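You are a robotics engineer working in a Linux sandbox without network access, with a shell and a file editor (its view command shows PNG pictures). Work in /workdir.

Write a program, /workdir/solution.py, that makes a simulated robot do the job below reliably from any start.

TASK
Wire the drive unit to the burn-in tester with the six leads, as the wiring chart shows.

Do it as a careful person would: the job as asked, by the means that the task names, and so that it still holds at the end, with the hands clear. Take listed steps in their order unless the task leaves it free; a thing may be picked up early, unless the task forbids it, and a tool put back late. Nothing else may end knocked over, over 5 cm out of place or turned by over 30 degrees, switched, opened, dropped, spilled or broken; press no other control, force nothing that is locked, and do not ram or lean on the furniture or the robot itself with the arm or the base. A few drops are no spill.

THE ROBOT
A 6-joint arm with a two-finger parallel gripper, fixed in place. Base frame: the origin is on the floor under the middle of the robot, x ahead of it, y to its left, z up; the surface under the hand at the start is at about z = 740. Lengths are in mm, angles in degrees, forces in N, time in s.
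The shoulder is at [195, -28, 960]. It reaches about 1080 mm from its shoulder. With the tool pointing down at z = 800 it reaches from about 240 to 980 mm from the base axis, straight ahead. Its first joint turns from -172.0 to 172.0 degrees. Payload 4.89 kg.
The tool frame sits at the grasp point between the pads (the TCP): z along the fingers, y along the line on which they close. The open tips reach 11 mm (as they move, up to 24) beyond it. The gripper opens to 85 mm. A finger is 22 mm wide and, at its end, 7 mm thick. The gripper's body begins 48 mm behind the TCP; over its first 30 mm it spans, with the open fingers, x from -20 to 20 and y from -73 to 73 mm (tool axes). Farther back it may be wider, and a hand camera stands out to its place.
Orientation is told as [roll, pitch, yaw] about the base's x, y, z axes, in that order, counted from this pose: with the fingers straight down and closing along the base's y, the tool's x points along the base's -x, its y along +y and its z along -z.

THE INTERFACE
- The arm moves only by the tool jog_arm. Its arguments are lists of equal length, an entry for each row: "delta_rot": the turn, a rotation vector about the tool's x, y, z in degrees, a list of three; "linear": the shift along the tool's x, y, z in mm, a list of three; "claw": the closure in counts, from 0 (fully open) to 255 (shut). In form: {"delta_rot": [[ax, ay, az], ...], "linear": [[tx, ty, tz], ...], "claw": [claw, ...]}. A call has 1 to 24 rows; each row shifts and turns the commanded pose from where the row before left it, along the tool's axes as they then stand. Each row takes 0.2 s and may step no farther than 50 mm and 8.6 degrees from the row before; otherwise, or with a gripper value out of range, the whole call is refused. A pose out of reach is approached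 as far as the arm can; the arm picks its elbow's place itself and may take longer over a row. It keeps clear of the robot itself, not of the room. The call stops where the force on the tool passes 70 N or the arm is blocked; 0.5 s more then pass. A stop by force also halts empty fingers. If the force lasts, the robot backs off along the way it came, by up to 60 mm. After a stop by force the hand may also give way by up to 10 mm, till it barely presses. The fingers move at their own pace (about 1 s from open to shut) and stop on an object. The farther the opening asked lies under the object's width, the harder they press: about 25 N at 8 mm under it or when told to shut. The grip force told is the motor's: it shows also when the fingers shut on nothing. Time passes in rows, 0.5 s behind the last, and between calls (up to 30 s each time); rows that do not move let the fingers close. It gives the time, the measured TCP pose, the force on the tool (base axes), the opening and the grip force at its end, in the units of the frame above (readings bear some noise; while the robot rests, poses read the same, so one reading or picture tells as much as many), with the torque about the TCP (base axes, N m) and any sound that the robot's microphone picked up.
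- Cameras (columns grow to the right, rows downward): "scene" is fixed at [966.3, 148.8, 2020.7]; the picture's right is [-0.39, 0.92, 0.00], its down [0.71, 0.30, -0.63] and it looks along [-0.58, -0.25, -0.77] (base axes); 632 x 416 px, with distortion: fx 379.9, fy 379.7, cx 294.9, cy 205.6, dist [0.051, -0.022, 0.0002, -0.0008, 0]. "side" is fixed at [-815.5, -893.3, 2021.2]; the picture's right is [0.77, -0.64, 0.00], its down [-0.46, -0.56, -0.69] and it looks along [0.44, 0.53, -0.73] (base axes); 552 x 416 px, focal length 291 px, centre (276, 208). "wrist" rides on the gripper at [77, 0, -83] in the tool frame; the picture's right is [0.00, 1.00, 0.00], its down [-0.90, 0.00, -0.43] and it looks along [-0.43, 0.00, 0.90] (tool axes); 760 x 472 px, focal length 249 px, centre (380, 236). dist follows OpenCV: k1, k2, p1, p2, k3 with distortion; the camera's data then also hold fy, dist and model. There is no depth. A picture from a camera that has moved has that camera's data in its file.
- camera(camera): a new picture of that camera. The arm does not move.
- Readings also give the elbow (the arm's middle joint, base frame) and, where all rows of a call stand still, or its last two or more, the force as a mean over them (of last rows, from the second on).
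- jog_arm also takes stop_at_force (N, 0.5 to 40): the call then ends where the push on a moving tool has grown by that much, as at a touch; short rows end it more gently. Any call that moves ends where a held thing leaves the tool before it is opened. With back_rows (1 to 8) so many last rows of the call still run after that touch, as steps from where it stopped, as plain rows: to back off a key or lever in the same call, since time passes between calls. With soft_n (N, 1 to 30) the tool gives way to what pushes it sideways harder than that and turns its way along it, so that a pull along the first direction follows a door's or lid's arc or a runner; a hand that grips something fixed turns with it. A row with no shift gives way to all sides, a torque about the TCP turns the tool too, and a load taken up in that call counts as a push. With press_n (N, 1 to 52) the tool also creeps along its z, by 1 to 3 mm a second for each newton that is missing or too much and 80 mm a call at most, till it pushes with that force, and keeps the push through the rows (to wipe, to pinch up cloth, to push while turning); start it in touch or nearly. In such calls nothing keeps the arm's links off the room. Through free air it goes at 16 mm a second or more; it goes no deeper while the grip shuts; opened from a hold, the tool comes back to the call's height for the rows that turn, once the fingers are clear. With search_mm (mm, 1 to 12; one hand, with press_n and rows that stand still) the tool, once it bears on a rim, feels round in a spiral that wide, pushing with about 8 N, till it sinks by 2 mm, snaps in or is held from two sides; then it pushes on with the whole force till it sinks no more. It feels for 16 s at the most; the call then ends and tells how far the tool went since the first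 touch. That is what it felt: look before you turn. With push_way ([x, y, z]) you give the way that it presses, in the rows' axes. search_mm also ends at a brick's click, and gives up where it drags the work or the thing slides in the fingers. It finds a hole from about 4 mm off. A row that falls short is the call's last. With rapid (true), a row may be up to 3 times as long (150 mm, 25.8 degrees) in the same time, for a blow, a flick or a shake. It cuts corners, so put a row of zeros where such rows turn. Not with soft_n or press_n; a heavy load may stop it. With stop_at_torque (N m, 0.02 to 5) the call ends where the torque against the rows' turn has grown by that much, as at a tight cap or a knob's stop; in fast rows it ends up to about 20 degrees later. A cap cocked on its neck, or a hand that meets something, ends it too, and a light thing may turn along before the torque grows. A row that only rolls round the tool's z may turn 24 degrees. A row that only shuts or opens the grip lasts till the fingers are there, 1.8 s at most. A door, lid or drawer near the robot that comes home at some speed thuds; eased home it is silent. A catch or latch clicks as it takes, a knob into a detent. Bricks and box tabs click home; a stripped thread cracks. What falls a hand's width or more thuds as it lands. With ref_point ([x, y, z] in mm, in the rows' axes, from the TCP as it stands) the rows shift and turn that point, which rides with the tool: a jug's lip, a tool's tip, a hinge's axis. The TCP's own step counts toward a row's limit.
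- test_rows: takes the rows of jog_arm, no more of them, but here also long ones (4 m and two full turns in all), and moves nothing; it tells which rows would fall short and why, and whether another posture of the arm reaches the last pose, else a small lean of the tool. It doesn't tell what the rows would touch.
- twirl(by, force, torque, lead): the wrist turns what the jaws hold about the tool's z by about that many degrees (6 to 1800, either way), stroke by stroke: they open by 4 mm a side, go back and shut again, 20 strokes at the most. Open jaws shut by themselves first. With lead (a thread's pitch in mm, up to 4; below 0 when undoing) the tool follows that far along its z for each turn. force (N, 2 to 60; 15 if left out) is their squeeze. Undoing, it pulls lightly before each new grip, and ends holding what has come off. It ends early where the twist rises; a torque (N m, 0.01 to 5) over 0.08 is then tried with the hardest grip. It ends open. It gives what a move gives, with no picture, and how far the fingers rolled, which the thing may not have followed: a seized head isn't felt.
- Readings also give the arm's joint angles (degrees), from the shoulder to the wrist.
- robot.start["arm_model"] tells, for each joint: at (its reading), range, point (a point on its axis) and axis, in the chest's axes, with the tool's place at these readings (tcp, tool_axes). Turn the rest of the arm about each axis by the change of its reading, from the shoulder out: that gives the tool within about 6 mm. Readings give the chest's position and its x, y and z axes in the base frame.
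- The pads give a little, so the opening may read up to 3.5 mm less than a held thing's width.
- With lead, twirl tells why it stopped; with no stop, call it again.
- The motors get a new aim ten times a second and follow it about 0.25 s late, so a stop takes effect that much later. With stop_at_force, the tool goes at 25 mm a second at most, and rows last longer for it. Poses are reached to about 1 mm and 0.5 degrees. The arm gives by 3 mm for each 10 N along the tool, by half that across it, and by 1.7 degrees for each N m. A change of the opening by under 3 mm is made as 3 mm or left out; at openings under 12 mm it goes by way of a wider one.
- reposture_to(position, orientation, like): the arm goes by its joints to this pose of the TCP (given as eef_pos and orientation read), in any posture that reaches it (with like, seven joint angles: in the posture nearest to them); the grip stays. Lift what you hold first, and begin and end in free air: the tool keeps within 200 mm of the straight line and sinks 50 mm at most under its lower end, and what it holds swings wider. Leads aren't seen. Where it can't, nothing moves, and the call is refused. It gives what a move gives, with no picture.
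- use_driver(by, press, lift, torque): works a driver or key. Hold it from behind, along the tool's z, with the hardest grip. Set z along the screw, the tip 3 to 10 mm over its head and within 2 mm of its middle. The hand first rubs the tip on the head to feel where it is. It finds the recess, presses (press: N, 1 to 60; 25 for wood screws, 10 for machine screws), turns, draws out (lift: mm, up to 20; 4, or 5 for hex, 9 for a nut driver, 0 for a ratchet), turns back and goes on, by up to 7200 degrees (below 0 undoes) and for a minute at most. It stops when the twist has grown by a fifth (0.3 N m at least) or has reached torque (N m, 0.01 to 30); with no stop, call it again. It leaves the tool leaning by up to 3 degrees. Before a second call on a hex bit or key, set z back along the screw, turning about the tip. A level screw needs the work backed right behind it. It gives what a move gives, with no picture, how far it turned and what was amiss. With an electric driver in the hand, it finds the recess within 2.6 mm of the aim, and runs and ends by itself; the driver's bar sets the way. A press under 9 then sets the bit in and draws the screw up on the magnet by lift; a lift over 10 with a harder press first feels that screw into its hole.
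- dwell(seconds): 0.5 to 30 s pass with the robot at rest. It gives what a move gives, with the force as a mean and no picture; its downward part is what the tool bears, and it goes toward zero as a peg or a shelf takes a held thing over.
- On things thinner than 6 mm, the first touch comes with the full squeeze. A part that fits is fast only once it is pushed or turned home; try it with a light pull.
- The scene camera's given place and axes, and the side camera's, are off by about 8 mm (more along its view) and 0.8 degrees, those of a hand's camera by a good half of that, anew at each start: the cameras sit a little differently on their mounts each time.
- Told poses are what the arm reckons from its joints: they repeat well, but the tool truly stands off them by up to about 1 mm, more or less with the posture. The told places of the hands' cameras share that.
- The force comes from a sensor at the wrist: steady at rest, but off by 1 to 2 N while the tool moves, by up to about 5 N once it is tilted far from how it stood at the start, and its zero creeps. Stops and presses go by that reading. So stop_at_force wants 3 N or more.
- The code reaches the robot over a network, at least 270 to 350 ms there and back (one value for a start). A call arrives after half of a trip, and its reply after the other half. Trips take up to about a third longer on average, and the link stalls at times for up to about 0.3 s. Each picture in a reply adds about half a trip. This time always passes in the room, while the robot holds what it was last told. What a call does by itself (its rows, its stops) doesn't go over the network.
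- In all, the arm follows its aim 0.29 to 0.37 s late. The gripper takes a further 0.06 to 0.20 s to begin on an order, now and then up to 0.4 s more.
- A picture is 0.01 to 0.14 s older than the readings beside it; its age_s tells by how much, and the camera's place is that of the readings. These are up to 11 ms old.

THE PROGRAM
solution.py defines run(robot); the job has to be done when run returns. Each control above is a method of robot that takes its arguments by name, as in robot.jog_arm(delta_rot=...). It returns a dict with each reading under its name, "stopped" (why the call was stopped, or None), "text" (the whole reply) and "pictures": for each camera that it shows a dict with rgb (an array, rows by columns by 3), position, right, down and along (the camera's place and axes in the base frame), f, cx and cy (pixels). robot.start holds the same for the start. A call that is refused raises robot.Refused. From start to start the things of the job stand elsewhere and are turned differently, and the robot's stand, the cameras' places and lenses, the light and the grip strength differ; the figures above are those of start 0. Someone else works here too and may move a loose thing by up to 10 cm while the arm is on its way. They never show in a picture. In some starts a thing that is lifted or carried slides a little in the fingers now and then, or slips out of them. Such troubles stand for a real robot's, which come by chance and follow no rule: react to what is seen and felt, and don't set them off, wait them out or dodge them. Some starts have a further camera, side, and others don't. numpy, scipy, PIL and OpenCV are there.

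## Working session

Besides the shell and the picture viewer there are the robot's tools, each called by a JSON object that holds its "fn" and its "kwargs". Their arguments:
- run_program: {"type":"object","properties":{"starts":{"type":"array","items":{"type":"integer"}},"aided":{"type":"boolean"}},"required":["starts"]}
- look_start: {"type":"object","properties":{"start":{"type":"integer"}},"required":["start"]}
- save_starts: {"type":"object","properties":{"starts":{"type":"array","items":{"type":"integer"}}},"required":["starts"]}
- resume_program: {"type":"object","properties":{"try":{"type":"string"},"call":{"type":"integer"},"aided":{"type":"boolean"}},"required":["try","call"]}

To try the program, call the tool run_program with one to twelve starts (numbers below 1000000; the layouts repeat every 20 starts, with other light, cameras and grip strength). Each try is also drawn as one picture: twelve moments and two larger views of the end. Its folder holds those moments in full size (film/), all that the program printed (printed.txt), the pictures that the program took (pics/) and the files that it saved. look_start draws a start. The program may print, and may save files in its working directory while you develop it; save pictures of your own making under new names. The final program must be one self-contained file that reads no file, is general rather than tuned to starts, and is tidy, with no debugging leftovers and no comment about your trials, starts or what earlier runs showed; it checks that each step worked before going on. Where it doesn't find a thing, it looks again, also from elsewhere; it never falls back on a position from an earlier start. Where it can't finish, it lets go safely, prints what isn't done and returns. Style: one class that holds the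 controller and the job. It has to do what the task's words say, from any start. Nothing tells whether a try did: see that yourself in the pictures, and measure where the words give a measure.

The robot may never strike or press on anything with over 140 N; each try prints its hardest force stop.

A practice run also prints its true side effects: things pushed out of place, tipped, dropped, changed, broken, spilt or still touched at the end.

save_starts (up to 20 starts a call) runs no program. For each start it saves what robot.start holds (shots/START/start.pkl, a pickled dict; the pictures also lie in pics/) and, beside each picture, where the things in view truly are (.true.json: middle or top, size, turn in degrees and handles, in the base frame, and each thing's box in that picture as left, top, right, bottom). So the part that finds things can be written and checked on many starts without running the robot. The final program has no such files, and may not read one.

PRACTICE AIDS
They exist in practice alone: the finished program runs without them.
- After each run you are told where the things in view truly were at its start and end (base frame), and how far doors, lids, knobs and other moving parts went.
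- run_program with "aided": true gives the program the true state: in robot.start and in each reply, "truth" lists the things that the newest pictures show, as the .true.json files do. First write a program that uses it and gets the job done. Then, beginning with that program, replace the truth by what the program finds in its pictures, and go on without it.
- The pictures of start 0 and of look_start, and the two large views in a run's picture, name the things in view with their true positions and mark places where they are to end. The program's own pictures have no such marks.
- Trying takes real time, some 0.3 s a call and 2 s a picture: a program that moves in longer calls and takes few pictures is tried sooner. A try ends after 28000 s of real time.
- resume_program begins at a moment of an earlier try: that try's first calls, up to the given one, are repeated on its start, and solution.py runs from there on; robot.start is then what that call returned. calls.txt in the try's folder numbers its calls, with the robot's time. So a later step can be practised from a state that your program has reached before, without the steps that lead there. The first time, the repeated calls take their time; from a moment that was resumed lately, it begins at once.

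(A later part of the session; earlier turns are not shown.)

View /workdir/runs/002_start3/pics/000_wrist.png

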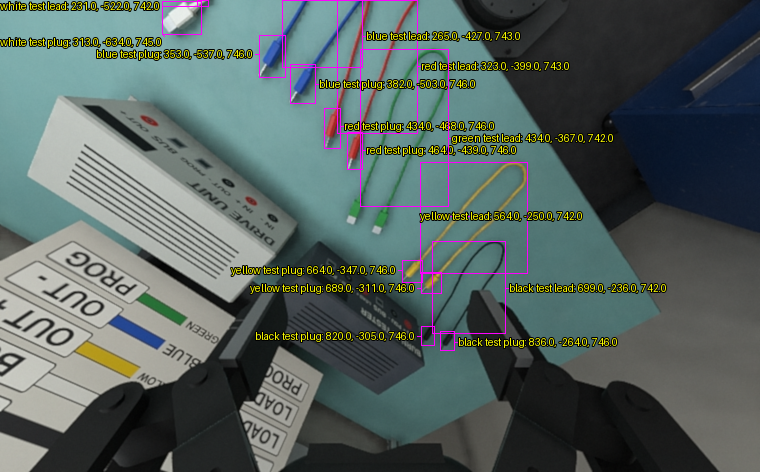

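View /workdir/pics/m_wrist1.png

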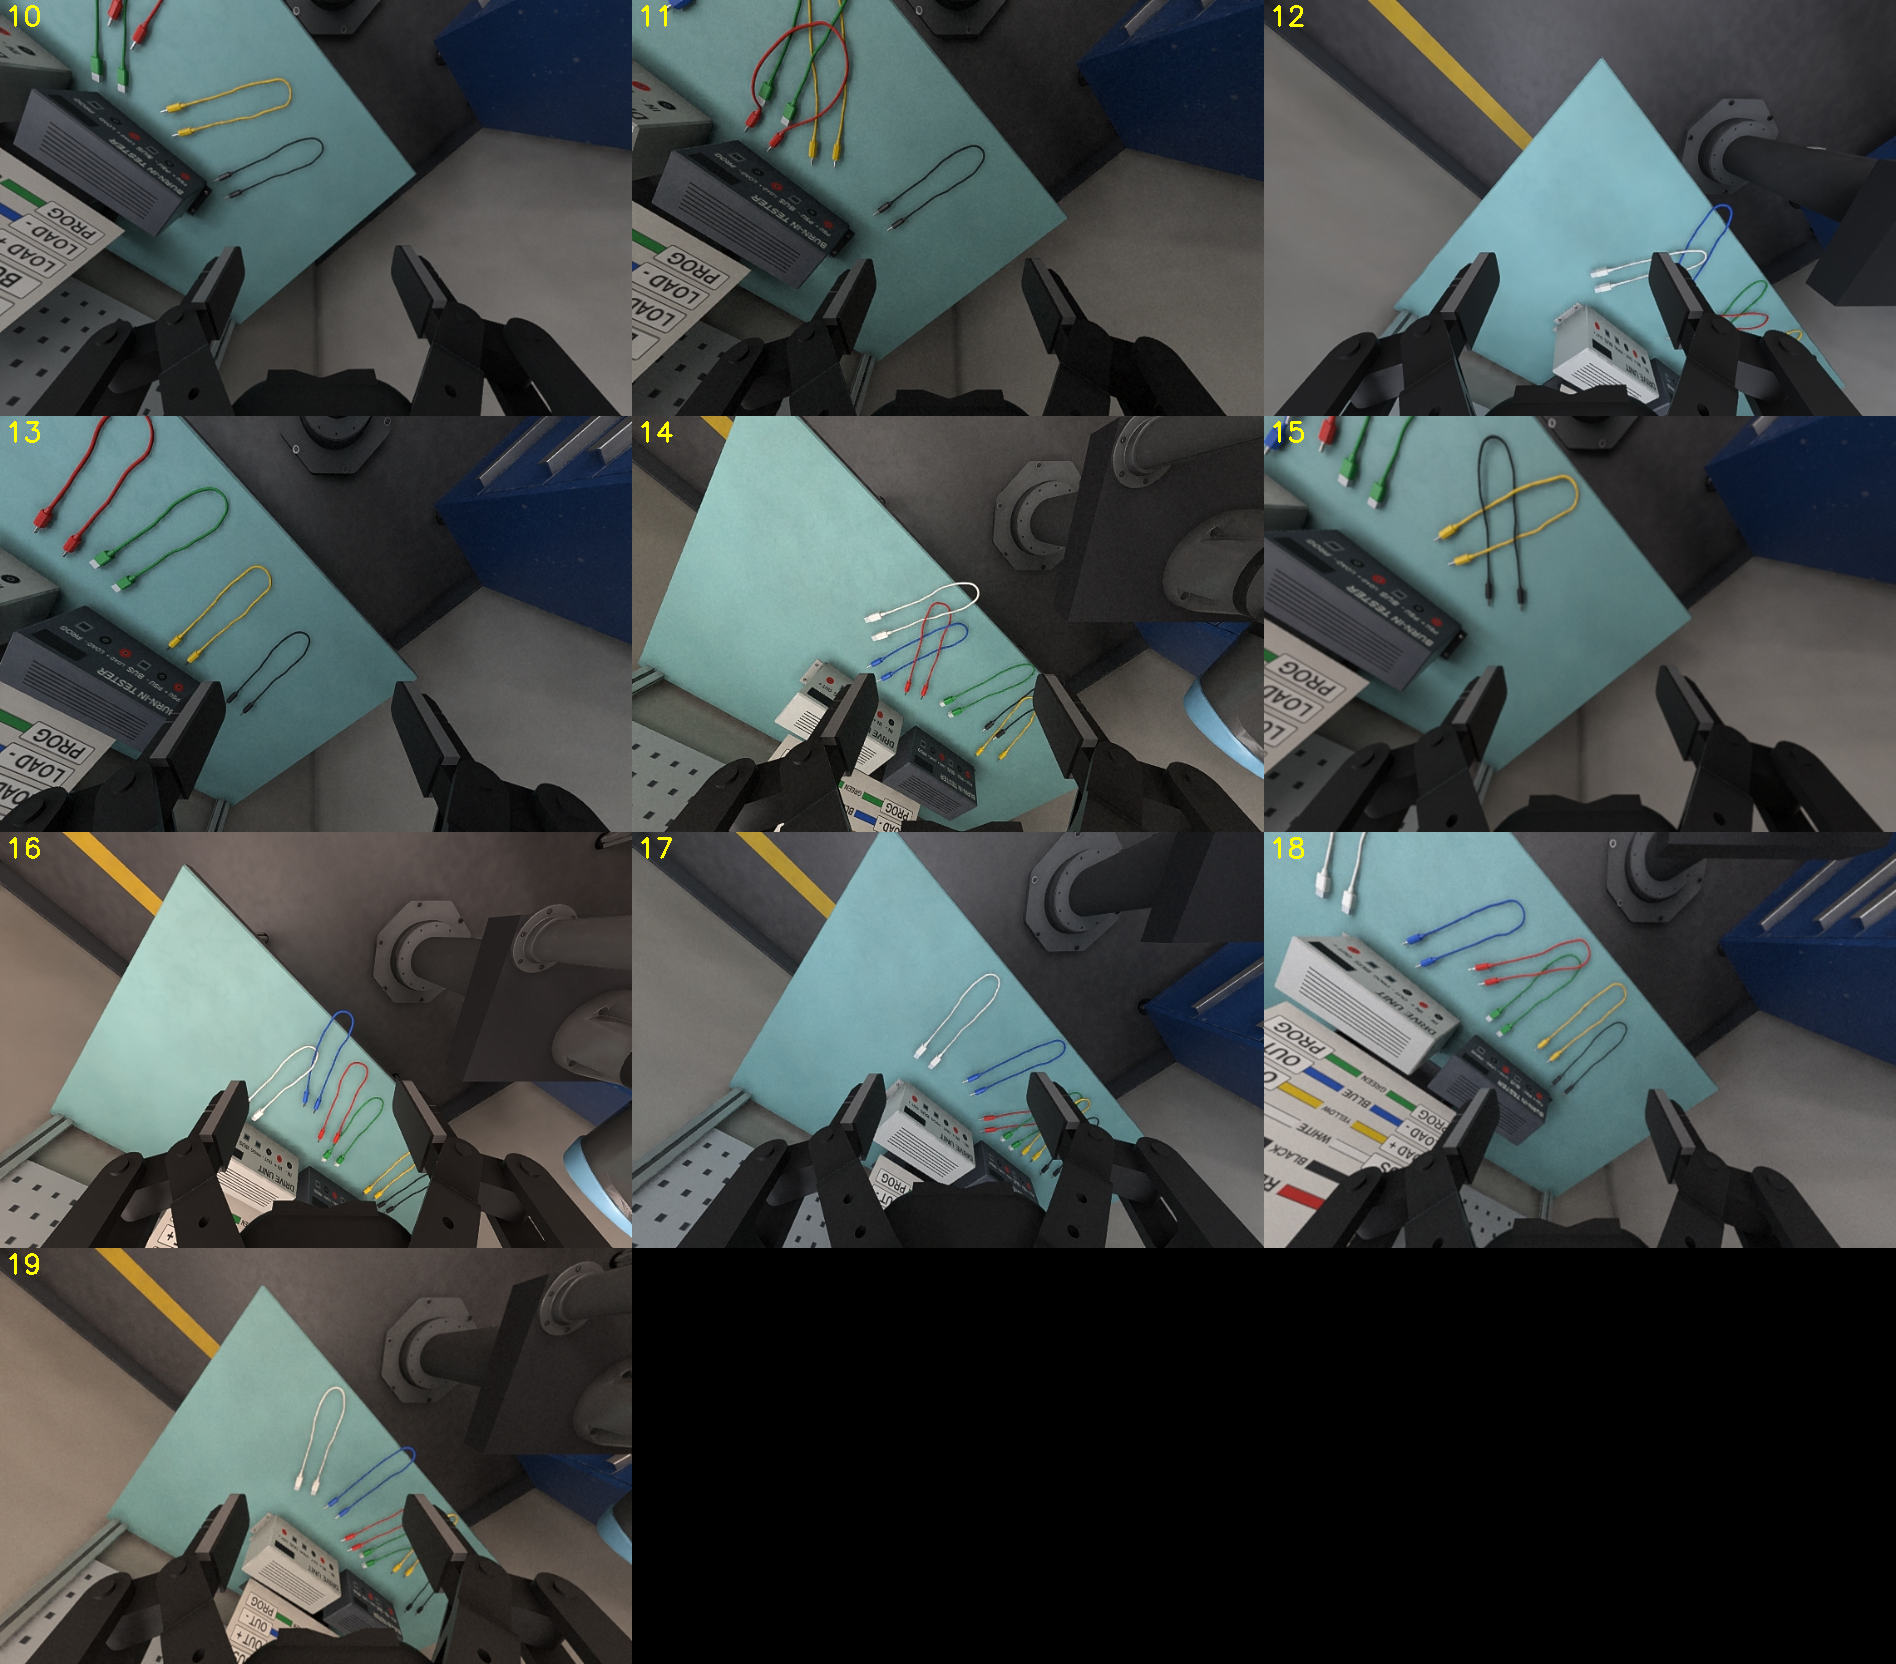

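```bash
mkdir -p /workdir/dev; cd /workdir; cat > dev/lib0.py <<'E'
import numpy as np, cv2, pickle, time
from scipy.spatial.transform import Rotation as Rot
np.set_printoptions(precision=2,suppress=True,linewidth=200)
R0=np.diag([-1.,1,-1])
def ori(yaw,tilt=0,roll=0):
    # camera on the near side; tilt>0: fingers point forward (along heading yaw)
    return Rot.from_euler('z',yaw,degrees=True).as_matrix()@Rot.from_euler('x',roll,degrees=True).as_matrix()@Rot.from_euler('y',-tilt,degrees=True).as_matrix()@R0
class Arm:
    def __init__(s,robot):
        s.r=robot; s.claw=0; s.log=[]; s.take(robot.start)
    def take(s,d):
        s.d=d
        if 'eef_pos' in d:
            s.p=np.array(d['eef_pos'],float); s.R=Rot.from_euler('xyz',d['orientation'],degrees=True).as_matrix()@R0
        return d
    def rows(s,p,R,step=40,astep=8,p0=None,Rs=None):
        p0=s.p if p0 is None else p0; Rs=s.R if Rs is None else Rs
        rv=Rot.from_matrix(Rs.T@R).as_rotvec(degrees=True); dp=np.array(p,float)-p0
        n=int(max(1,np.ceil(np.linalg.norm(dp)/step),np.ceil(np.linalg.norm(rv)/astep)))
        L=[];A=[]
        for i in range(n):
            Ri=Rs@Rot.from_rotvec(rv*i/n,degrees=True).as_matrix()
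            L.append((Ri.T@dp/n).tolist());A.append((rv/n).tolist())
        return L,A
    def go(s,p,R=None,step=40,astep=8,claw=None,**kw):
        R=s.R if R is None else R
        if claw is not None: s.claw=claw
        L,A=s.rows(p,R,step,astep)
        for i in range(0,len(L),24):
            t=time.time()
            d=s.take(s.r.jog_arm(linear=L[i:i+24],delta_rot=A[i:i+24],claw=[s.claw]*len(L[i:i+24]),**kw))
            print('go',np.array(p),'err',s.p-p,'rot',np.degrees(Rot.from_matrix(R.T@s.R).magnitude()).round(2),'F',d['force'],'open',d['opening'],'J',d['joint angles'],d['stopped'],list(d.get('pictures',{})),'t',d['time_s'],'real',round(time.time()-t,1))
            if d['stopped']: break
        return d
    def look(s,name,cam='wrist'):
        d=s.r.camera(camera=cam)
        pic=d['pictures'][cam]
        s.log.append(dict(name=name,pic=pic,p=s.p.copy(),R=s.R.copy(),opening=s.d['opening'],truth=d.get('truth')))
        return pic
    def save(s,fn='log.pkl'):
        pickle.dump(s.log,open(fn,'wb'))
E
cat > dev/e1.py <<'E'
def run(robot):
    a=Arm(robot)
    print(robot.start.keys())
    u=np.array([np.cos(np.radians(-45)),np.sin(np.radians(-45)),0]); v=np.array([-u[1],u[0],0]); z=np.array([0,0,1.])
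    a.go(520*u+1050*z,ori(-45,0)); print(a.d['text']); print(a.d.keys())
    a.look('top')
    a.go(560*u+1000*z,ori(-45,35)); a.look('t35')
    a.go(600*u+1000*z,ori(-45,60)); a.look('t60')
    L,A=a.rows(620*u+960*z,ori(-45,85)); print(robot.test_rows(linear=L,delta_rot=A,claw=[0]*len(L)))
    a.go(620*u+960*z,ori(-45,85)); a.look('t85')
    a.go(640*u+1100*z,ori(-45,85)); a.look('t85h')
    a.save()
E
cat dev/lib0.py dev/e1.py > solution.py
```

```text
(no output)
```

{"fn": "run_program", "kwargs": {"starts": [3], "aided": true}}

```text
start 3: the program ran to its end; ended at 12 s after 11 calls; force stops 0; side effects: none; picture: runs/003_start3/film.png
truly, at the start (base frame, mm): red test lead middle [323.0, -399.0, 743.0]; red test plug middle [464.0, -439.0, 746.0], turned -111.0 degrees; red test plug middle [434.0, -468.0, 746.0], turned -113.0 degrees; black test lead middle [699.0, -236.0, 742.0]; black test plug middle [836.0, -264.0, 746.0], turned -111.0 degrees; black test plug middle [820.0, -305.0, 746.0], turned -111.0 degrees; white test lead middle [231.0, -522.0, 742.0]; white test plug middle [313.0, -634.0, 745.0], turned -153.0 degrees; white test plug middle [274.0, -654.0, 745.0], turned -153.0 degrees; yellow test lead middle [564.0, -250.0, 742.0]; yellow test plug middle [689.0, -311.0, 746.0], turned -125.0 degrees; yellow test plug middle [664.0, -347.0, 746.0], turned -125.0 degrees; blue test lead middle [265.0, -427.0, 743.0]; blue test plug middle [382.0, -503.0, 746.0], turned -130.0 degrees; blue test plug middle [353.0, -537.0, 746.0], turned -131.0 degrees; green test lead middle [434.0, -367.0, 742.0]
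truly, at the end (base frame, mm): red test lead middle [323.0, -399.0, 743.0]; red test plug middle [464.0, -439.0, 746.0], turned -111.0 degrees; red test plug middle [434.0, -468.0, 746.0], turned -113.0 degrees; black test lead middle [699.0, -236.0, 742.0]; black test plug middle [836.0, -264.0, 746.0], turned -111.0 degrees; black test plug middle [820.0, -305.0, 746.0], turned -111.0 degrees; white test lead middle [231.0, -522.0, 742.0]; white test plug middle [313.0, -634.0, 745.0], turned -153.0 degrees; white test plug middle [274.0, -654.0, 745.0], turned -153.0 degrees; yellow test lead middle [564.0, -250.0, 742.0]; yellow test plug middle [689.0, -311.0, 746.0], turned -125.0 degrees; yellow test plug middle [664.0, -347.0, 746.0], turned -125.0 degrees; blue test lead middle [265.0, -427.0, 743.0]; blue test plug middle [382.0, -503.0, 746.0], turned -130.0 degrees; blue test plug middle [353.0, -537.0, 746.0], turned -131.0 degrees; green test lead middle [434.0, -367.0, 742.0]
90, 'foot_top_z': [739.0, 753.0]}, {'name': 'black test lead', 'centre': [699.0, -236.0, 742.0], 'corners': [[616.0, -191.0, 742.0], [609.0, -218.0, 742.0], [793.0, -295.0, 746.0], [809.0, -254.0, 746.0]], 'top_z': 746.0}, {'name': 'black test plug', 'centre': [836.0, -264.0, 746.0], 'size': [12.0, 12.0, 44.0], 'yaw': -111.0, 'tilt': 90, 'foot_top_z': [740.0, 752.0]}, {'name': 'black test plug', 'centre': [820.0, -305.0, 746.0], 'size': [12.0, 12.0, 44.0], 'yaw': -111.0, 'tilt': 90, 'foot_top_z': [740.0, 752.0]}, {'name': 'white test lead', 'centre': [231.0, -522.0, 742.0], 'corners': [[176.0, -449.0, 742.0], [261.0, -629.0, 745.0], [301.0, -609.0, 745.0], [199.0, -433.0, 742.0]], 'top_z': 745.0}, {'name': 'white test plug', 'centre': [313.0, -634.0, 745.0], 'size': [14.0, 11.0,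 38.0], 'yaw': -153.0, 'tilt': 90, 'foot_top_z': [740.0, 751.0]}, {'name': 'white test plug', 'centre': [274.0, -654.0, 745.0], 'size': [14.0, 11.0, 38.0], 'yaw': -153.0, 'tilt': 90, 'foot_top_z': [740.0, 751.0]}, {'name': 'yellow test lead', 'centre': [564.0, -250.0, 742.0], 'corners': [[498.0, -183.0, 742.0], [477.0, -207.0, 742.0], [640.0, -331.0, 746.0], [666.0, -295.0, 746.0]], 'top_z': 746.0}, {'name': 'yellow test plug', 'centre': [689.0, -311.0, 746.0], 'size': [12.0, 12.0, 44.0], 'yaw': -125.0, 'tilt': 90, 'foot_top_z': [740.0, 752.0]}, {'name': 'yellow test plug', 'centre': [664.0, -347.0, 746.0], 'size': [12.0, 12.0, 44.0], 'yaw': -125.0, 'tilt': 90, 'foot_top_z': [740.0, 752.0]}, {'name': 'blue test lead', 'centre': [265.0, -427.0, 743.0], 'corners': [[209.0, -351.0, 745.0], [187.0, -373.0, 742.0], [331.0, -517.0, 746.0], [360.0, -485.0, 746.0]], 'top_z': 746.0}, {'name': 'blue test plug', 'centre': [382.0, -503.0, 746.0], 'size': [12.0, 12.0, 44.0], 'yaw': -130.0, 'tilt': 90, 'foot_top_z': [739.0, 753.0]}, {'name': 'blue test plug', 'centre': [353.0, -537.0, 746.0], 'size': [12.0, 12.0, 44.0], 'yaw': -131.0, 'tilt': 90, 'foot_top_z': [739.0, 753.0]}, {'name': 'green test lead', 'centre': [434.0, -367.0, 742.0], 'corners': [[353.0, -319.0, 742.0], [343.0, -342.0, 742.0], [525.0, -430.0, 745.0], [543.0, -389.0, 745.0]], 'top_z': 745.0}], 'pictures': {}}
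go [ 438.41 -438.41  960.  ] err [ 0.69 -0.49  0.8 ] rot 0.1 F [-1.6, -1.1, 1.6] open 85.1 J [-75.4, 42.3, 0.0, 135.3, 261.8, 59.6, -3.0] None [] t 9.3 real 1.4
go [ 452.55 -452.55 1100.  ] err [-0.05  0.85 -0.8 ] rot 0.31 F [-1.5, -1.3, 0.8] open 85.1 J [-73.9, 18.2, 0.0, 132.8, 235.3, 61.0, -2.7] None [] t 11.5 real 1.7
```

```bash
cd /workdir; ls -R runs/003_start3; cut -c1-420 runs/003_start3/printed.txt; cat runs/003_start3/calls.txt | cut -c1-200
```

```text
runs/003_start3:
calls.txt
film
film.png
log.pkl
pics
printed.txt
solution.py

runs/003_start3/film:
00_0s.png
01_0s.png
02_0s.png
03_7s.png
04_7s.png
05_7s.png
06_7s.png
07_7s.png
08_7s.png
09_12s.png
10_12s.png
11_12s.png

runs/003_start3/pics:
000_scene.json
000_scene.png
000_side.json
000_side.png
000_wrist.json
000_wrist.png
002_wrist.json
002_wrist.png
004_wrist.json
004_wrist.png
007_wrist.json
007_wrist.png
010_wrist.json
010_wrist.png
012_wrist.json
012_wrist.png
dict_keys(['stopped', 'text', 'time_s', 'eef_pos', 'orientation', 'force', 'torque', 'opening', 'gripper_force', 'joint angles', 'elbow', 'chest position', 'chest axes', 'truth', 'pictures', 'arm_model'])
go [ 367.7 -367.7 1050. ] err [ 0.1 -0.1  0.3] rot 0.25 F [0.1, -0.6, 0.5] open 85.1 J [-66.4, -2.8, 0.0, 106.4, 103.6, 89.8, -21.5] None [] t 2.0 real 1.7
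time_s: 2.0
eef_pos: [367.8, -367.8, 1050.3]
orientation: [0.2, -0.1, -44.9]
force: [0.1, -0.6, 0.5]
torque: [0.09, 0.01, 0.0]
opening: 85.1
gripper_force: 0.0
joint angles: [-66.4, -2.8, 0.0, 106.4, 103.6, 89.8, -21.5]
elbow: [57.9, 22.0, 1384.0]
joints allow a turn about the tool's z of: [190.0, -150.0]
chest position: [0.0, 0.0, 960.2]
chest axes: [[1.0, 0.0, 0.0], [0.0, 1.0, 0.0001], [0.0, -0.0001, 1.0]]
dict_keys(['stopped', 'text', 'time_s', 'eef_pos', 'orientation', 'force', 'torque', 'opening', 'gripper_force', 'joint angles', 'elbow', "joints allow a turn about the tool's z of", 'chest position', 'chest axes', 'truth', 'pictures'])
go [ 395.98 -395.98 1000.  ] err [-0.38  0.48 -0.6 ] rot 0.32 F [0.0, 0.2, 0.8] open 85.1 J [-71.9, -5.4, 0.0, 132.7, 159.1, 75.2, -22.7] None [] t 4.4 real 1.7
go [ 424.26 -424.26 1000.  ] err [-0.06 -0.04  0.  ] rot 0.35 F [-0.7, 0.0, 1.3] open 85.1 J [-74.4, 10.1, 0.0, 140.2, 206.9, 64.9, -15.3] None [] t 6.8 real 1.7
{'stopped': None, 'text': 'every row is in reach', 'every row is in reach': '', 'truth': [{'name': 'red test lead', 'centre': [323.0, -399.0, 743.0], 'corners': [[249.0, -344.0, 741.0], [233.0, -372.0, 742.0], [408.0, -457.0, 746.0], [436.0, -428.0, 746.0]], 'top_z': 746.0}, {'name': 'red test plug', 'centre': [464.0, -439.0, 746.0], 'size': [12.0, 12.0, 44.0], 'yaw': -111.0, 'tilt': 90, 'foot_top_z': [740.0, 753.0]}
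go [ 438.41 -438.41  960.  ] err [ 0.69 -0.49  0.8 ] rot 0.1 F [-1.6, -1.1, 1.6] open 85.1 J [-75.4, 42.3, 0.0, 135.3, 261.8, 59.6, -3.0] None [] t 9.3 real 1.4
go [ 452.55 -452.55 1100.  ] err [-0.05  0.85 -0.8 ] rot 0.31 F [-1.5, -1.3, 0.8] open 85.1 J [-73.9, 18.2, 0.0, 132.8, 235.3, 61.0, -2.7] None [] t 11.5 real 1.7
1 2.0 s jog_arm
2 2.3 s camera
3 4.4 s jog_arm
4 4.7 s camera
5 6.8 s jog_arm
6 7.1 s camera
7 7.6 s test_rows
8 9.3 s jog_arm
9 9.7 s camera
10 11.5 s jog_arm
11 11.8 s camera
```

View /workdir/runs/003_start3/film.png

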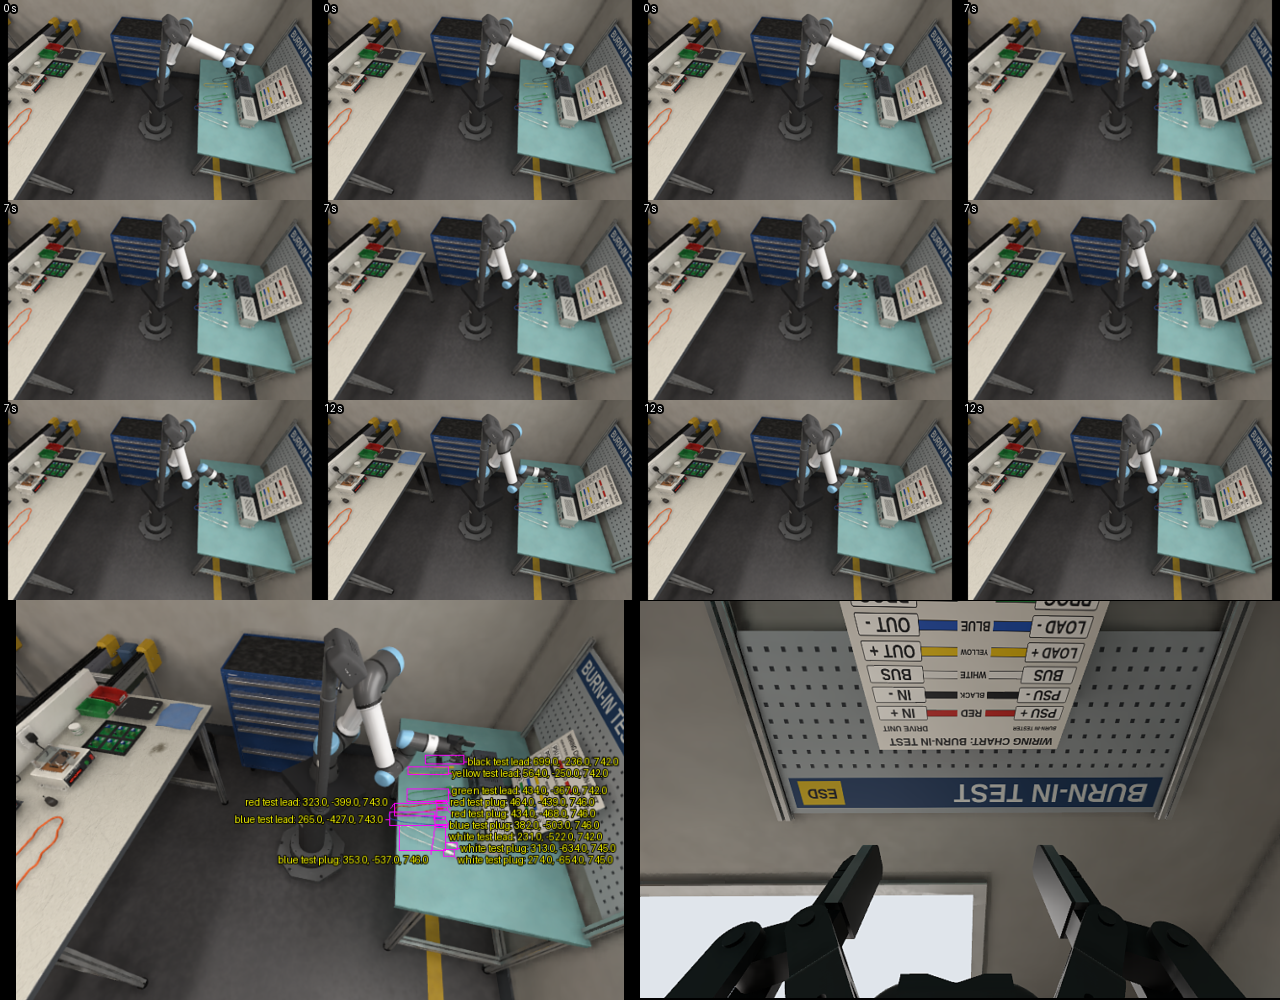

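```bash
cd /workdir; cat > dev/mont.py <<'E'
import sys,cv2,numpy as np,glob
# usage: mont.py out cols scale rot180 files...
out,cols,sc,rot=sys.argv[1],int(sys.argv[2]),float(sys.argv[3]),int(sys.argv[4])
ims=[]
for f in sys.argv[5:]:
    im=cv2.imread(f)
    if rot: im=im[::-1,::-1]
    im=cv2.resize(im,None,fx=sc,fy=sc,interpolation=cv2.INTER_CUBIC if sc>1 else cv2.INTER_AREA)
    if ims and im.shape!=ims[0].shape: im=cv2.resize(im,ims[0].shape[1::-1])
    cv2.putText(im,'/'.join(f.split('/')[1::2])[-30:],(5,15),0,0.5,(0,255,255),1)
    ims.append(im)
while len(ims)%cols: ims.append(np.zeros_like(ims[0]))
cv2.imwrite(out,np.vstack([np.hstack(ims[i:i+cols]) for i in range(0,len(ims),cols)]))
E
python3 dev/mont.py pics/a.png 2 1.25 1 runs/003_start3/pics/0{02,04,07,10}_wrist.png
```

```text
(no output)
```

View /workdir/pics/a.png

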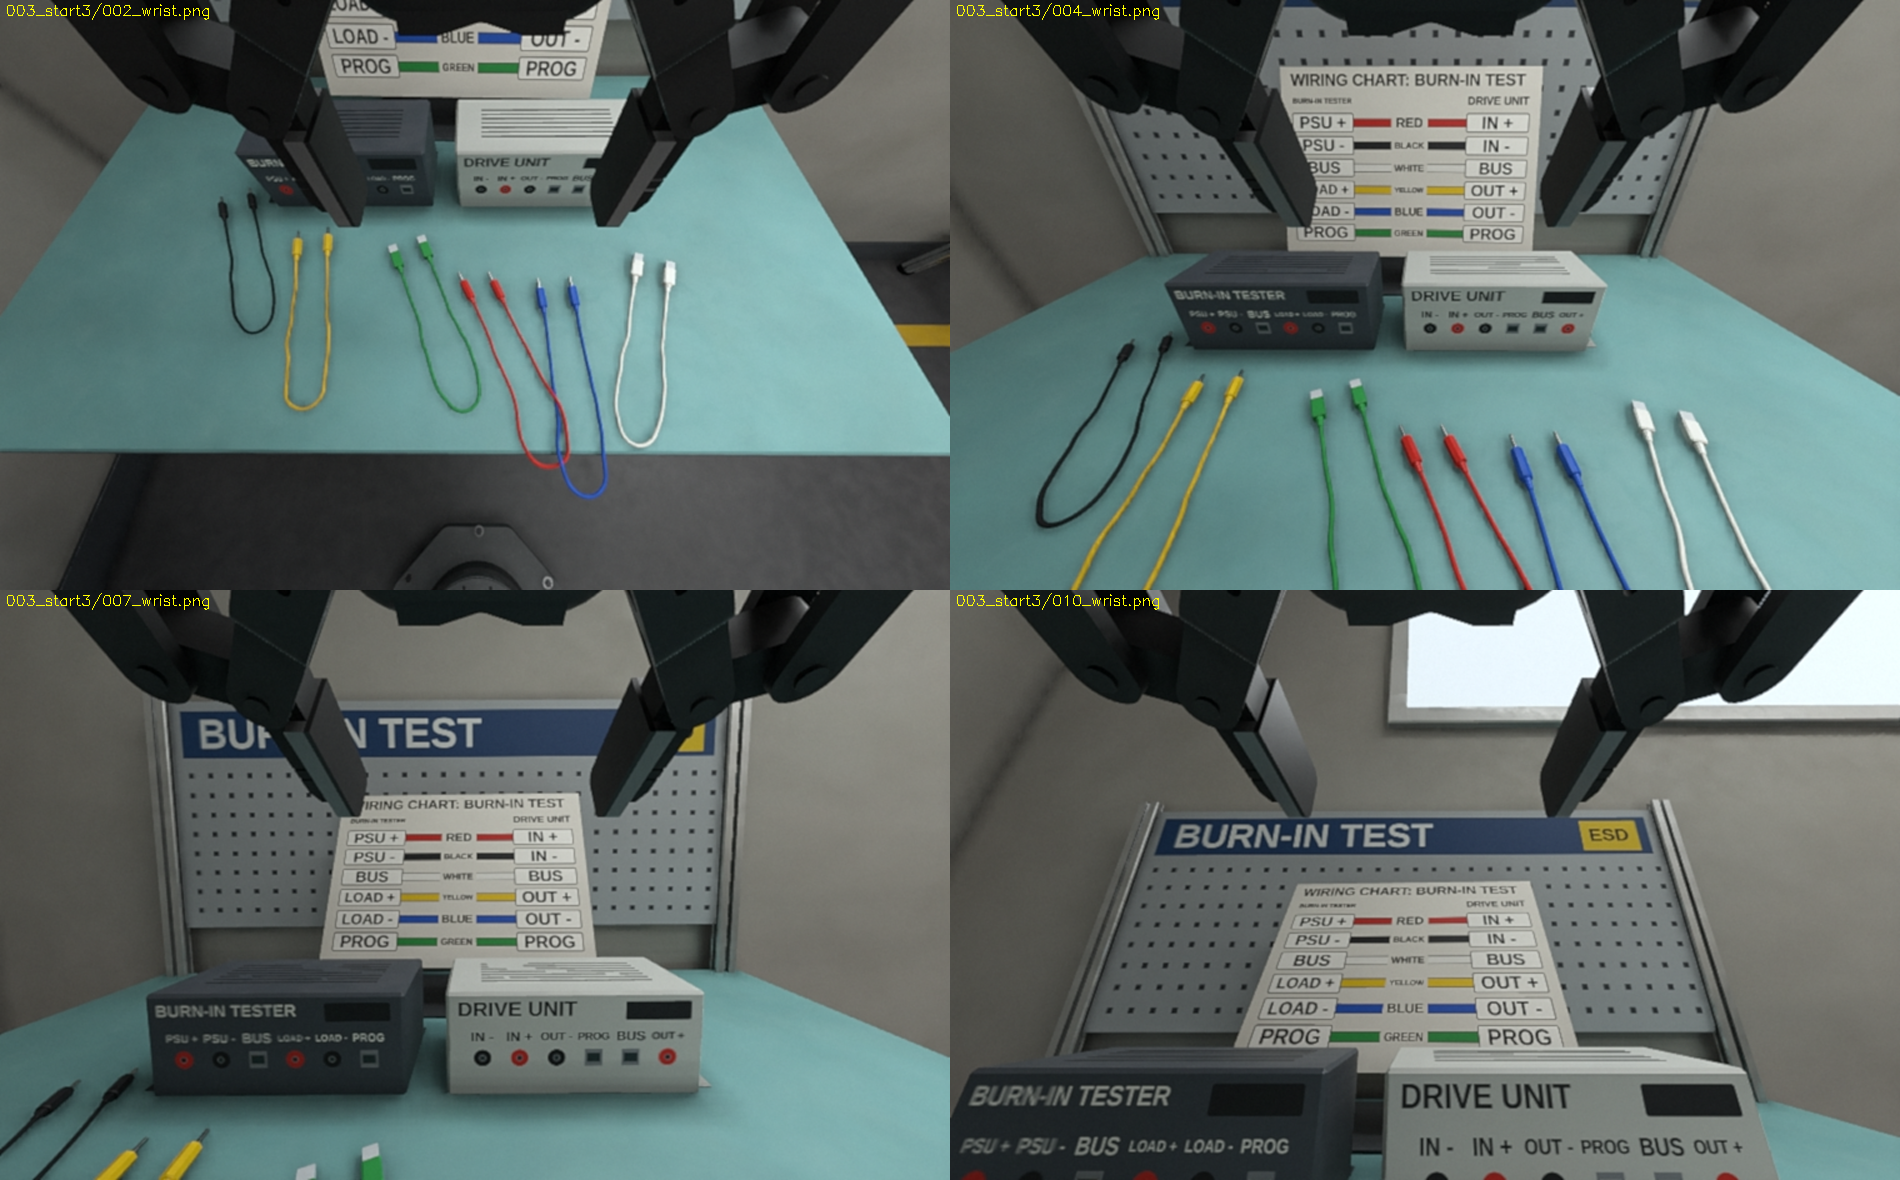

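```bash
cd /workdir; cat > dev/geo.py <<'E'
import numpy as np,pickle,cv2
np.set_printoptions(precision=2,suppress=True,linewidth=200)
def ray(p,u,v):
    d=p['along']+p['right']*(u-p['cx'])/p['f']+p['down']*(v-p['cy'])/p['f']; return d/np.linalg.norm(d)
def proj(p,X):
    d=np.array(X)-p['position']; z=d@p['along']; return np.stack([p['cx']+p['f']*(d@p['right'])/z,p['cy']+p['f']*(d@p['down'])/z],-1)
def tri(obs):
    A=np.zeros((3,3));b=np.zeros(3)
    for p,u,v in obs:
        d=ray(p,u,v);M=np.eye(3)-np.outer(d,d);A+=M;b+=M@p['position']
    return np.linalg.solve(A,b)
def onz(p,u,v,z):
    d=ray(p,u,v); return p['position']+d*(z-p['position'][2])/d[2]
E
python3 - <<'E'
import sys;sys.path.insert(0,'dev')
from geo import *
L=pickle.load(open('runs/003_start3/log.pkl','rb'))
f=lambda x,y,ox,oy:(760-(x-ox)/1.25,472-(y-oy)/1.25)
a=[(1208,327),(1235,327),(1263,327),(1290,327),(1318,327),(1345,328),(1430,328),(1457,328),(1485,328),(1512,328),(1540,328),(1567,328),(1166,286),(1382,287),(1377,349),(1404,287),(1607,287),(1588,349),(1405,349),(1405,251),(1281,67),(1541,66)]
b=[(183,1059),(220,1059),(258,1059),(295,1059),(332,1059),(369,1058),(482,1057),(519,1057),(556,1057),(593,1057),(630,1056),(667,1056),(147,995),(405,993),(406,1092),(448,992),(703,990),(698,1093),(448,1092),(450,958),(340,794),(578,793)]
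for x,y in zip(a,b):
    X=tri([(L[1]['pic'],*f(*x,950,0)),(L[2]['pic'],*f(*y,0,590)),]);print(X,(X[0]-X[1])/2**.5,(X[0]+X[1])/2**.5, onz(L[2]['pic'],*f(*y,0,590),740))
E
```

```text
[ 744.13 -352.45  789.08] 775.3994730138763 276.96412246524466 [ 847.4  -353.11  740.  ]
[ 726.42 -377.88  785.26] 780.8593299437476 246.46059915622288 [ 815.44 -384.34  740.  ]
[ 706.43 -404.92  781.76] 785.8449855447412 213.2044389615767 [ 782.67 -416.35  740.  ]
[ 691.98 -433.52  774.81] 795.8471940006939 182.75565477781754 [ 750.82 -447.47  740.  ]
[ 666.23 -460.78  774.  ] 796.9121435828876 145.27561296178658 [ 719.03 -478.53  740.  ]
[ 635.4  -484.94  776.89] 792.1997240159142 106.3897393280845 [ 689.09 -510.44  740.  ]
[ 559.42 -571.24  772.18] 799.4938306047368 -8.358550802839035 [ 593.32 -606.68  740.  ]
[ 531.36 -596.27  773.57] 797.3538103553578 -45.89467779963901 [ 561.48 -637.78  740.  ]
[ 505.4  -625.22  772.04] 799.4677812340337 -84.72939203541752 [ 529.69 -668.83  740.  ]
[ 473.38 -640.54  780.08] 787.6635675225623 -118.2029704442696 [ 497.96 -699.83  740.  ]
[ 445.79 -663.05  783.01] 784.064775700232 -153.62393260148178 [ 466.96 -732.81  740.  ]
[ 418.32 -680.76  787.68] 777.1660680071054 -185.56885326827395 [ 435.18 -763.85  740.  ]
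[ 746.41 -331.85  856.63] 762.4457966863157 293.1392592649453 [1141.76 -317.39  740.  ]
[ 509.48 -454.13  895.84] 681.3719210571966 39.13957436016167 [ 818.06 -643.14  740.  ]
[ 569.67 -487.33  776.44] 747.412092754989 58.217430853824375 [ 609.65 -510.87  740.  ]
[ 540.98 -510.75  866.06] 743.6875482523845 21.37382303028716 [ 765.91 -699.68  740.  ]
[ 392.29 -687.22  857.19] 763.3313849261814 -208.5510596133493 [  439.73 -1028.09   740.  ]
[ 405.37 -772.12  706.69] 832.6119690311249 -259.33232257937436 [ 396.84 -717.31  740.  ]
[ 595.96 -555.64  722.68] 814.3029404818988 28.506911775668062 [ 578.92 -540.95  740.  ]
[ 648.72 -606.62  849.81] 887.6604651381376 29.764224012520152 [ 914.13 -831.86  740.  ]
[ 859.93 -560.81 1085.57] 1004.6144045668998 211.51156848434204 [-762.15  106.99  740.  ]
[ 610.06 -867.36 1093.63] 1044.6951774072281 -181.9329883827286 [-175.6   690.71  740.  ]
```

```bash
cd /workdir; cat > dev/e2.py <<'E'
def run(robot):
    a=Arm(robot)
    u=np.array([np.cos(np.radians(-45)),np.sin(np.radians(-45)),0]); v=np.array([-u[1],u[0],0]); z=np.array([0,0,1.])
    a.go(600*u+1000*z,ori(-45,40)); a.look('far')
    for vv in (240,130,-45,-150):
        a.go(735*u+vv*v+850*z,ori(-45,45)); a.look('p%d'%vv)
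    a.go(735*u-130*v+815*z,ori(-45,50)); a.look('low')
    a.go(700*u-130*v+900*z,ori(-45,0))
    for c,y in (([313,-634],-63),([382,-503],-40),([560,-397],-25)):
        h=np.array([np.cos(np.radians(y)),np.sin(np.radians(y)),0])
        a.go(np.r_[c,850]+60*h,ori(y,0))
        a.go(np.r_[c,775]+60*h,ori(y,0)); a.look('plug')
        a.go(np.r_[c,850]+60*h,ori(y,0))
    # side and front views of the plugs
    a.go([450,-500,900],ori(45,0))
    a.go(np.r_[313,-634,800]+50*v,ori(27,35)); a.look('side')
    a.go(np.r_[382,-503,800]+50*v,ori(50,35)); a.look('side')
    a.go([450,-500,900],ori(90,0))
    a.go(np.r_[313-10,-634+20,810],ori(105,15)); a.look('front')
    a.go([450,-500,900],ori(90,0))
    a.save()
E
cat dev/lib0.py dev/e2.py > solution.py
```

```text
(no output)
```

{"fn": "run_program", "kwargs": {"starts": [3]}}

```text
start 3: the program ran to its end; ended at 51 s after 34 calls; force stops 0; side effects: none; picture: runs/004_start3/film.png
truly, at the start (base frame, mm): red test lead middle [323.0, -399.0, 743.0]; red test plug middle [464.0, -439.0, 746.0], turned -111.0 degrees; red test plug middle [434.0, -468.0, 746.0], turned -113.0 degrees; black test lead middle [699.0, -236.0, 742.0]; black test plug middle [836.0, -264.0, 746.0], turned -111.0 degrees; black test plug middle [820.0, -305.0, 746.0], turned -111.0 degrees; white test lead middle [231.0, -522.0, 742.0]; white test plug middle [313.0, -634.0, 745.0], turned -153.0 degrees; white test plug middle [274.0, -654.0, 745.0], turned -153.0 degrees; yellow test lead middle [564.0, -250.0, 742.0]; yellow test plug middle [689.0, -311.0, 746.0], turned -125.0 degrees; yellow test plug middle [664.0, -347.0, 746.0], turned -125.0 degrees; blue test lead middle [265.0, -427.0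, 743.0]; blue test plug middle [382.0, -503.0, 746.0], turned -130.0 degrees; blue test plug middle [353.0, -537.0, 746.0], turned -131.0 degrees; green test lead middle [434.0, -367.0, 742.0]
truly, at the end (base frame, mm): red test lead middle [323.0, -399.0, 743.0]; red test plug middle [464.0, -439.0, 746.0], turned -111.0 degrees; red test plug middle [434.0, -468.0, 746.0], turned -113.0 degrees; black test lead middle [699.0, -236.0, 742.0]; black test plug middle [836.0, -264.0, 746.0], turned -111.0 degrees; black test plug middle [820.0, -305.0, 746.0], turned -111.0 degrees; white test lead middle [231.0, -522.0, 742.0]; white test plug middle [313.0, -634.0, 745.0], turned -153.0 degrees; white test plug middle [274.0, -654.0, 745.0], turned -153.0 degrees; yellow test lead middle [564.0, -250.0, 742.0]; yellow test plug middle [689.0, -311.0, 746.0], turned -125.0 degrees; yellow test plug middle [664.0, -347.0, 746.0], turned -125.0 degrees; blue test lead middle [265.0, -427.0, 743.0]; blue test plug middle [382.0, -503.0, 746.0], turned -130.0 degrees; blue test plug middle [353.0, -537.0, 746.0], turned -131.0 degrees; green test lead middle [434.0, -367.0, 742.0]
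  0.2   0.1 ] rot 0.33 F [0.0, -0.5, 0.1] open 85.1 J [-71.2, 31.0, 0.0, 86.7, 117.6, 89.7, -26.3] None [] t 17.8 real 1.8
go [ 340.24 -687.46  850.  ] err [-0.34 -0.24  0.4 ] rot 0.33 F [0.2, 0.1, 0.3] open 85.1 J [-78.3, 42.0, 0.0, 75.8, 117.5, 90.0, -15.3] None [] t 19.5 real 2.1
go [ 340.24 -687.46  775.  ] err [-0.04 -0.44 -0.3 ] rot 0.67 F [0.2, -0.3, 0.6] open 85.1 J [-78.1, 47.4, 0.0, 78.8, 126.5, 90.4, -14.7] None [] t 20.9 real 1.0
go [ 340.24 -687.46  850.  ] err [-0.14  0.06 -0.1 ] rot 0.33 F [0.2, 0.1, -0.2] open 85.1 J [-78.3, 41.9, 0.0, 76.1, 118.1, 89.7, -15.4] None [] t 22.7 real 1.0
go [ 427.96 -541.57  850.  ] err [-1.46 -0.93  0.1 ] rot 0.3 F [0.1, 0.4, 0.0] open 85.1 J [-67.7, 31.7, 0.0, 94.1, 125.7, 90.2, -27.6] None [] t 25.5 real 2.0
go [ 427.96 -541.57  775.  ] err [ 0.84  1.27 -0.1 ] rot 0.64 F [0.2, 0.1, 0.3] open 85.1 J [-67.7, 38.2, 0.0, 96.8, 135.1, 89.5, -28.1] None [] t 27.7 real 2.3
go [ 427.96 -541.57  850.  ] err [ 0.74 -0.33  0.6 ] rot 0.37 F [-0.1, 0.2, -0.1] open 85.1 J [-67.5, 31.7, 0.0, 94.1, 125.8, 90.3, -27.2] None [] t 29.4 real 1.2
go [ 614.38 -422.36  850.  ] err [-0.88 -0.44  0.  ] rot 0.22 F [0.0, -0.2, 0.3] open 85.1 J [-48.5, 36.5, 0.0, 85.9, 122.3, 89.8, -23.4] None [] t 32.4 real 2.1
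go [ 614.38 -422.36  775.  ] err [0.62 0.86 0.2 ] rot 0.22 F [0.2, 0.0, 0.5] open 85.1 J [-48.4, 42.5, 0.0, 88.3, 130.7, 89.8, -23.2] None [] t 34.6 real 2.2
go [ 614.38 -422.36  850.  ] err [-0.38  0.36 -0.9 ] rot 0.5 F [-0.3, -0.4, -0.1] open 85.1 J [-48.3, 36.5, 0.0, 86.0, 122.6, 90.3, -23.6] None [] t 36.4 real 1.4
go [ 450 -500  900] err [0.1 0.1 0.5] rot 0.22 F [0.1, 0.3, -0.1] open 85.1 J [-64.3, 25.5, 0.0, 95.3, 120.8, 89.8, -109.3] None [] t 39.1 real 2.2
go [ 348.36 -598.64  800.  ] err [-0.16  1.14  0.3 ] rot 0.27 F [-0.8, 0.1, 0.8] open 85.1 J [-87.3, 40.3, 0.0, 90.8, 115.3, 58.6, -118.7] None [] t 41.9 real 3.0
go [ 417.36 -467.64  800.  ] err [0.14 0.14 0.  ] rot 0.28 F [-1.5, -0.7, 0.7] open 85.1 J [-77.1, 34.9, 0.0, 98.9, 111.2, 62.9, -132.4] None [] t 44.2 real 1.8
go [ 450 -500  900] err [ 0.1 -0.7  0.5] rot 0.49 F [0.0, 0.3, -0.4] open 85.1 J [-64.4, 25.7, 0.0, 94.9, 120.3, 89.7, -154.5] None [] t 47.0 real 2.0
go [ 303 -614  810] err [45.4 34.6 27.9] rot 6.86 F [-0.2, 0.1, 0.3] open 85.1 J [-75.5, 35.7, 0.0, 86.9, 112.2, 89.8, -175.4] None [] t 48.9 real 1.3
go [ 450 -500  900] err [ 0.6  0.3 -0.3] rot 0.2 F [-0.5, -0.4, 0.1] open 85.1 J [-64.1, 25.7, 0.0, 95.2, 120.8, 90.2, -154.1] None [] t 51.2 real 1.4
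```

```bash
cd /workdir; ls runs/004_start3/pics/*wrist.png; F=(runs/004_start3/pics/*wrist.png); python3 dev/mont.py pics/a.png 2 1.25 1 ${F[@]:2:4};  python3 dev/mont.py pics/b.png 2 1.25 1 ${F[@]:6:6}
```

```text
runs/004_start3/pics/000_wrist.png
runs/004_start3/pics/002_wrist.png
runs/004_start3/pics/005_wrist.png
runs/004_start3/pics/007_wrist.png
runs/004_start3/pics/010_wrist.png
runs/004_start3/pics/012_wrist.png
runs/004_start3/pics/014_wrist.png
runs/004_start3/pics/019_wrist.png
runs/004_start3/pics/024_wrist.png
runs/004_start3/pics/029_wrist.png
runs/004_start3/pics/034_wrist.png
runs/004_start3/pics/037_wrist.png
runs/004_start3/pics/040_wrist.png
```

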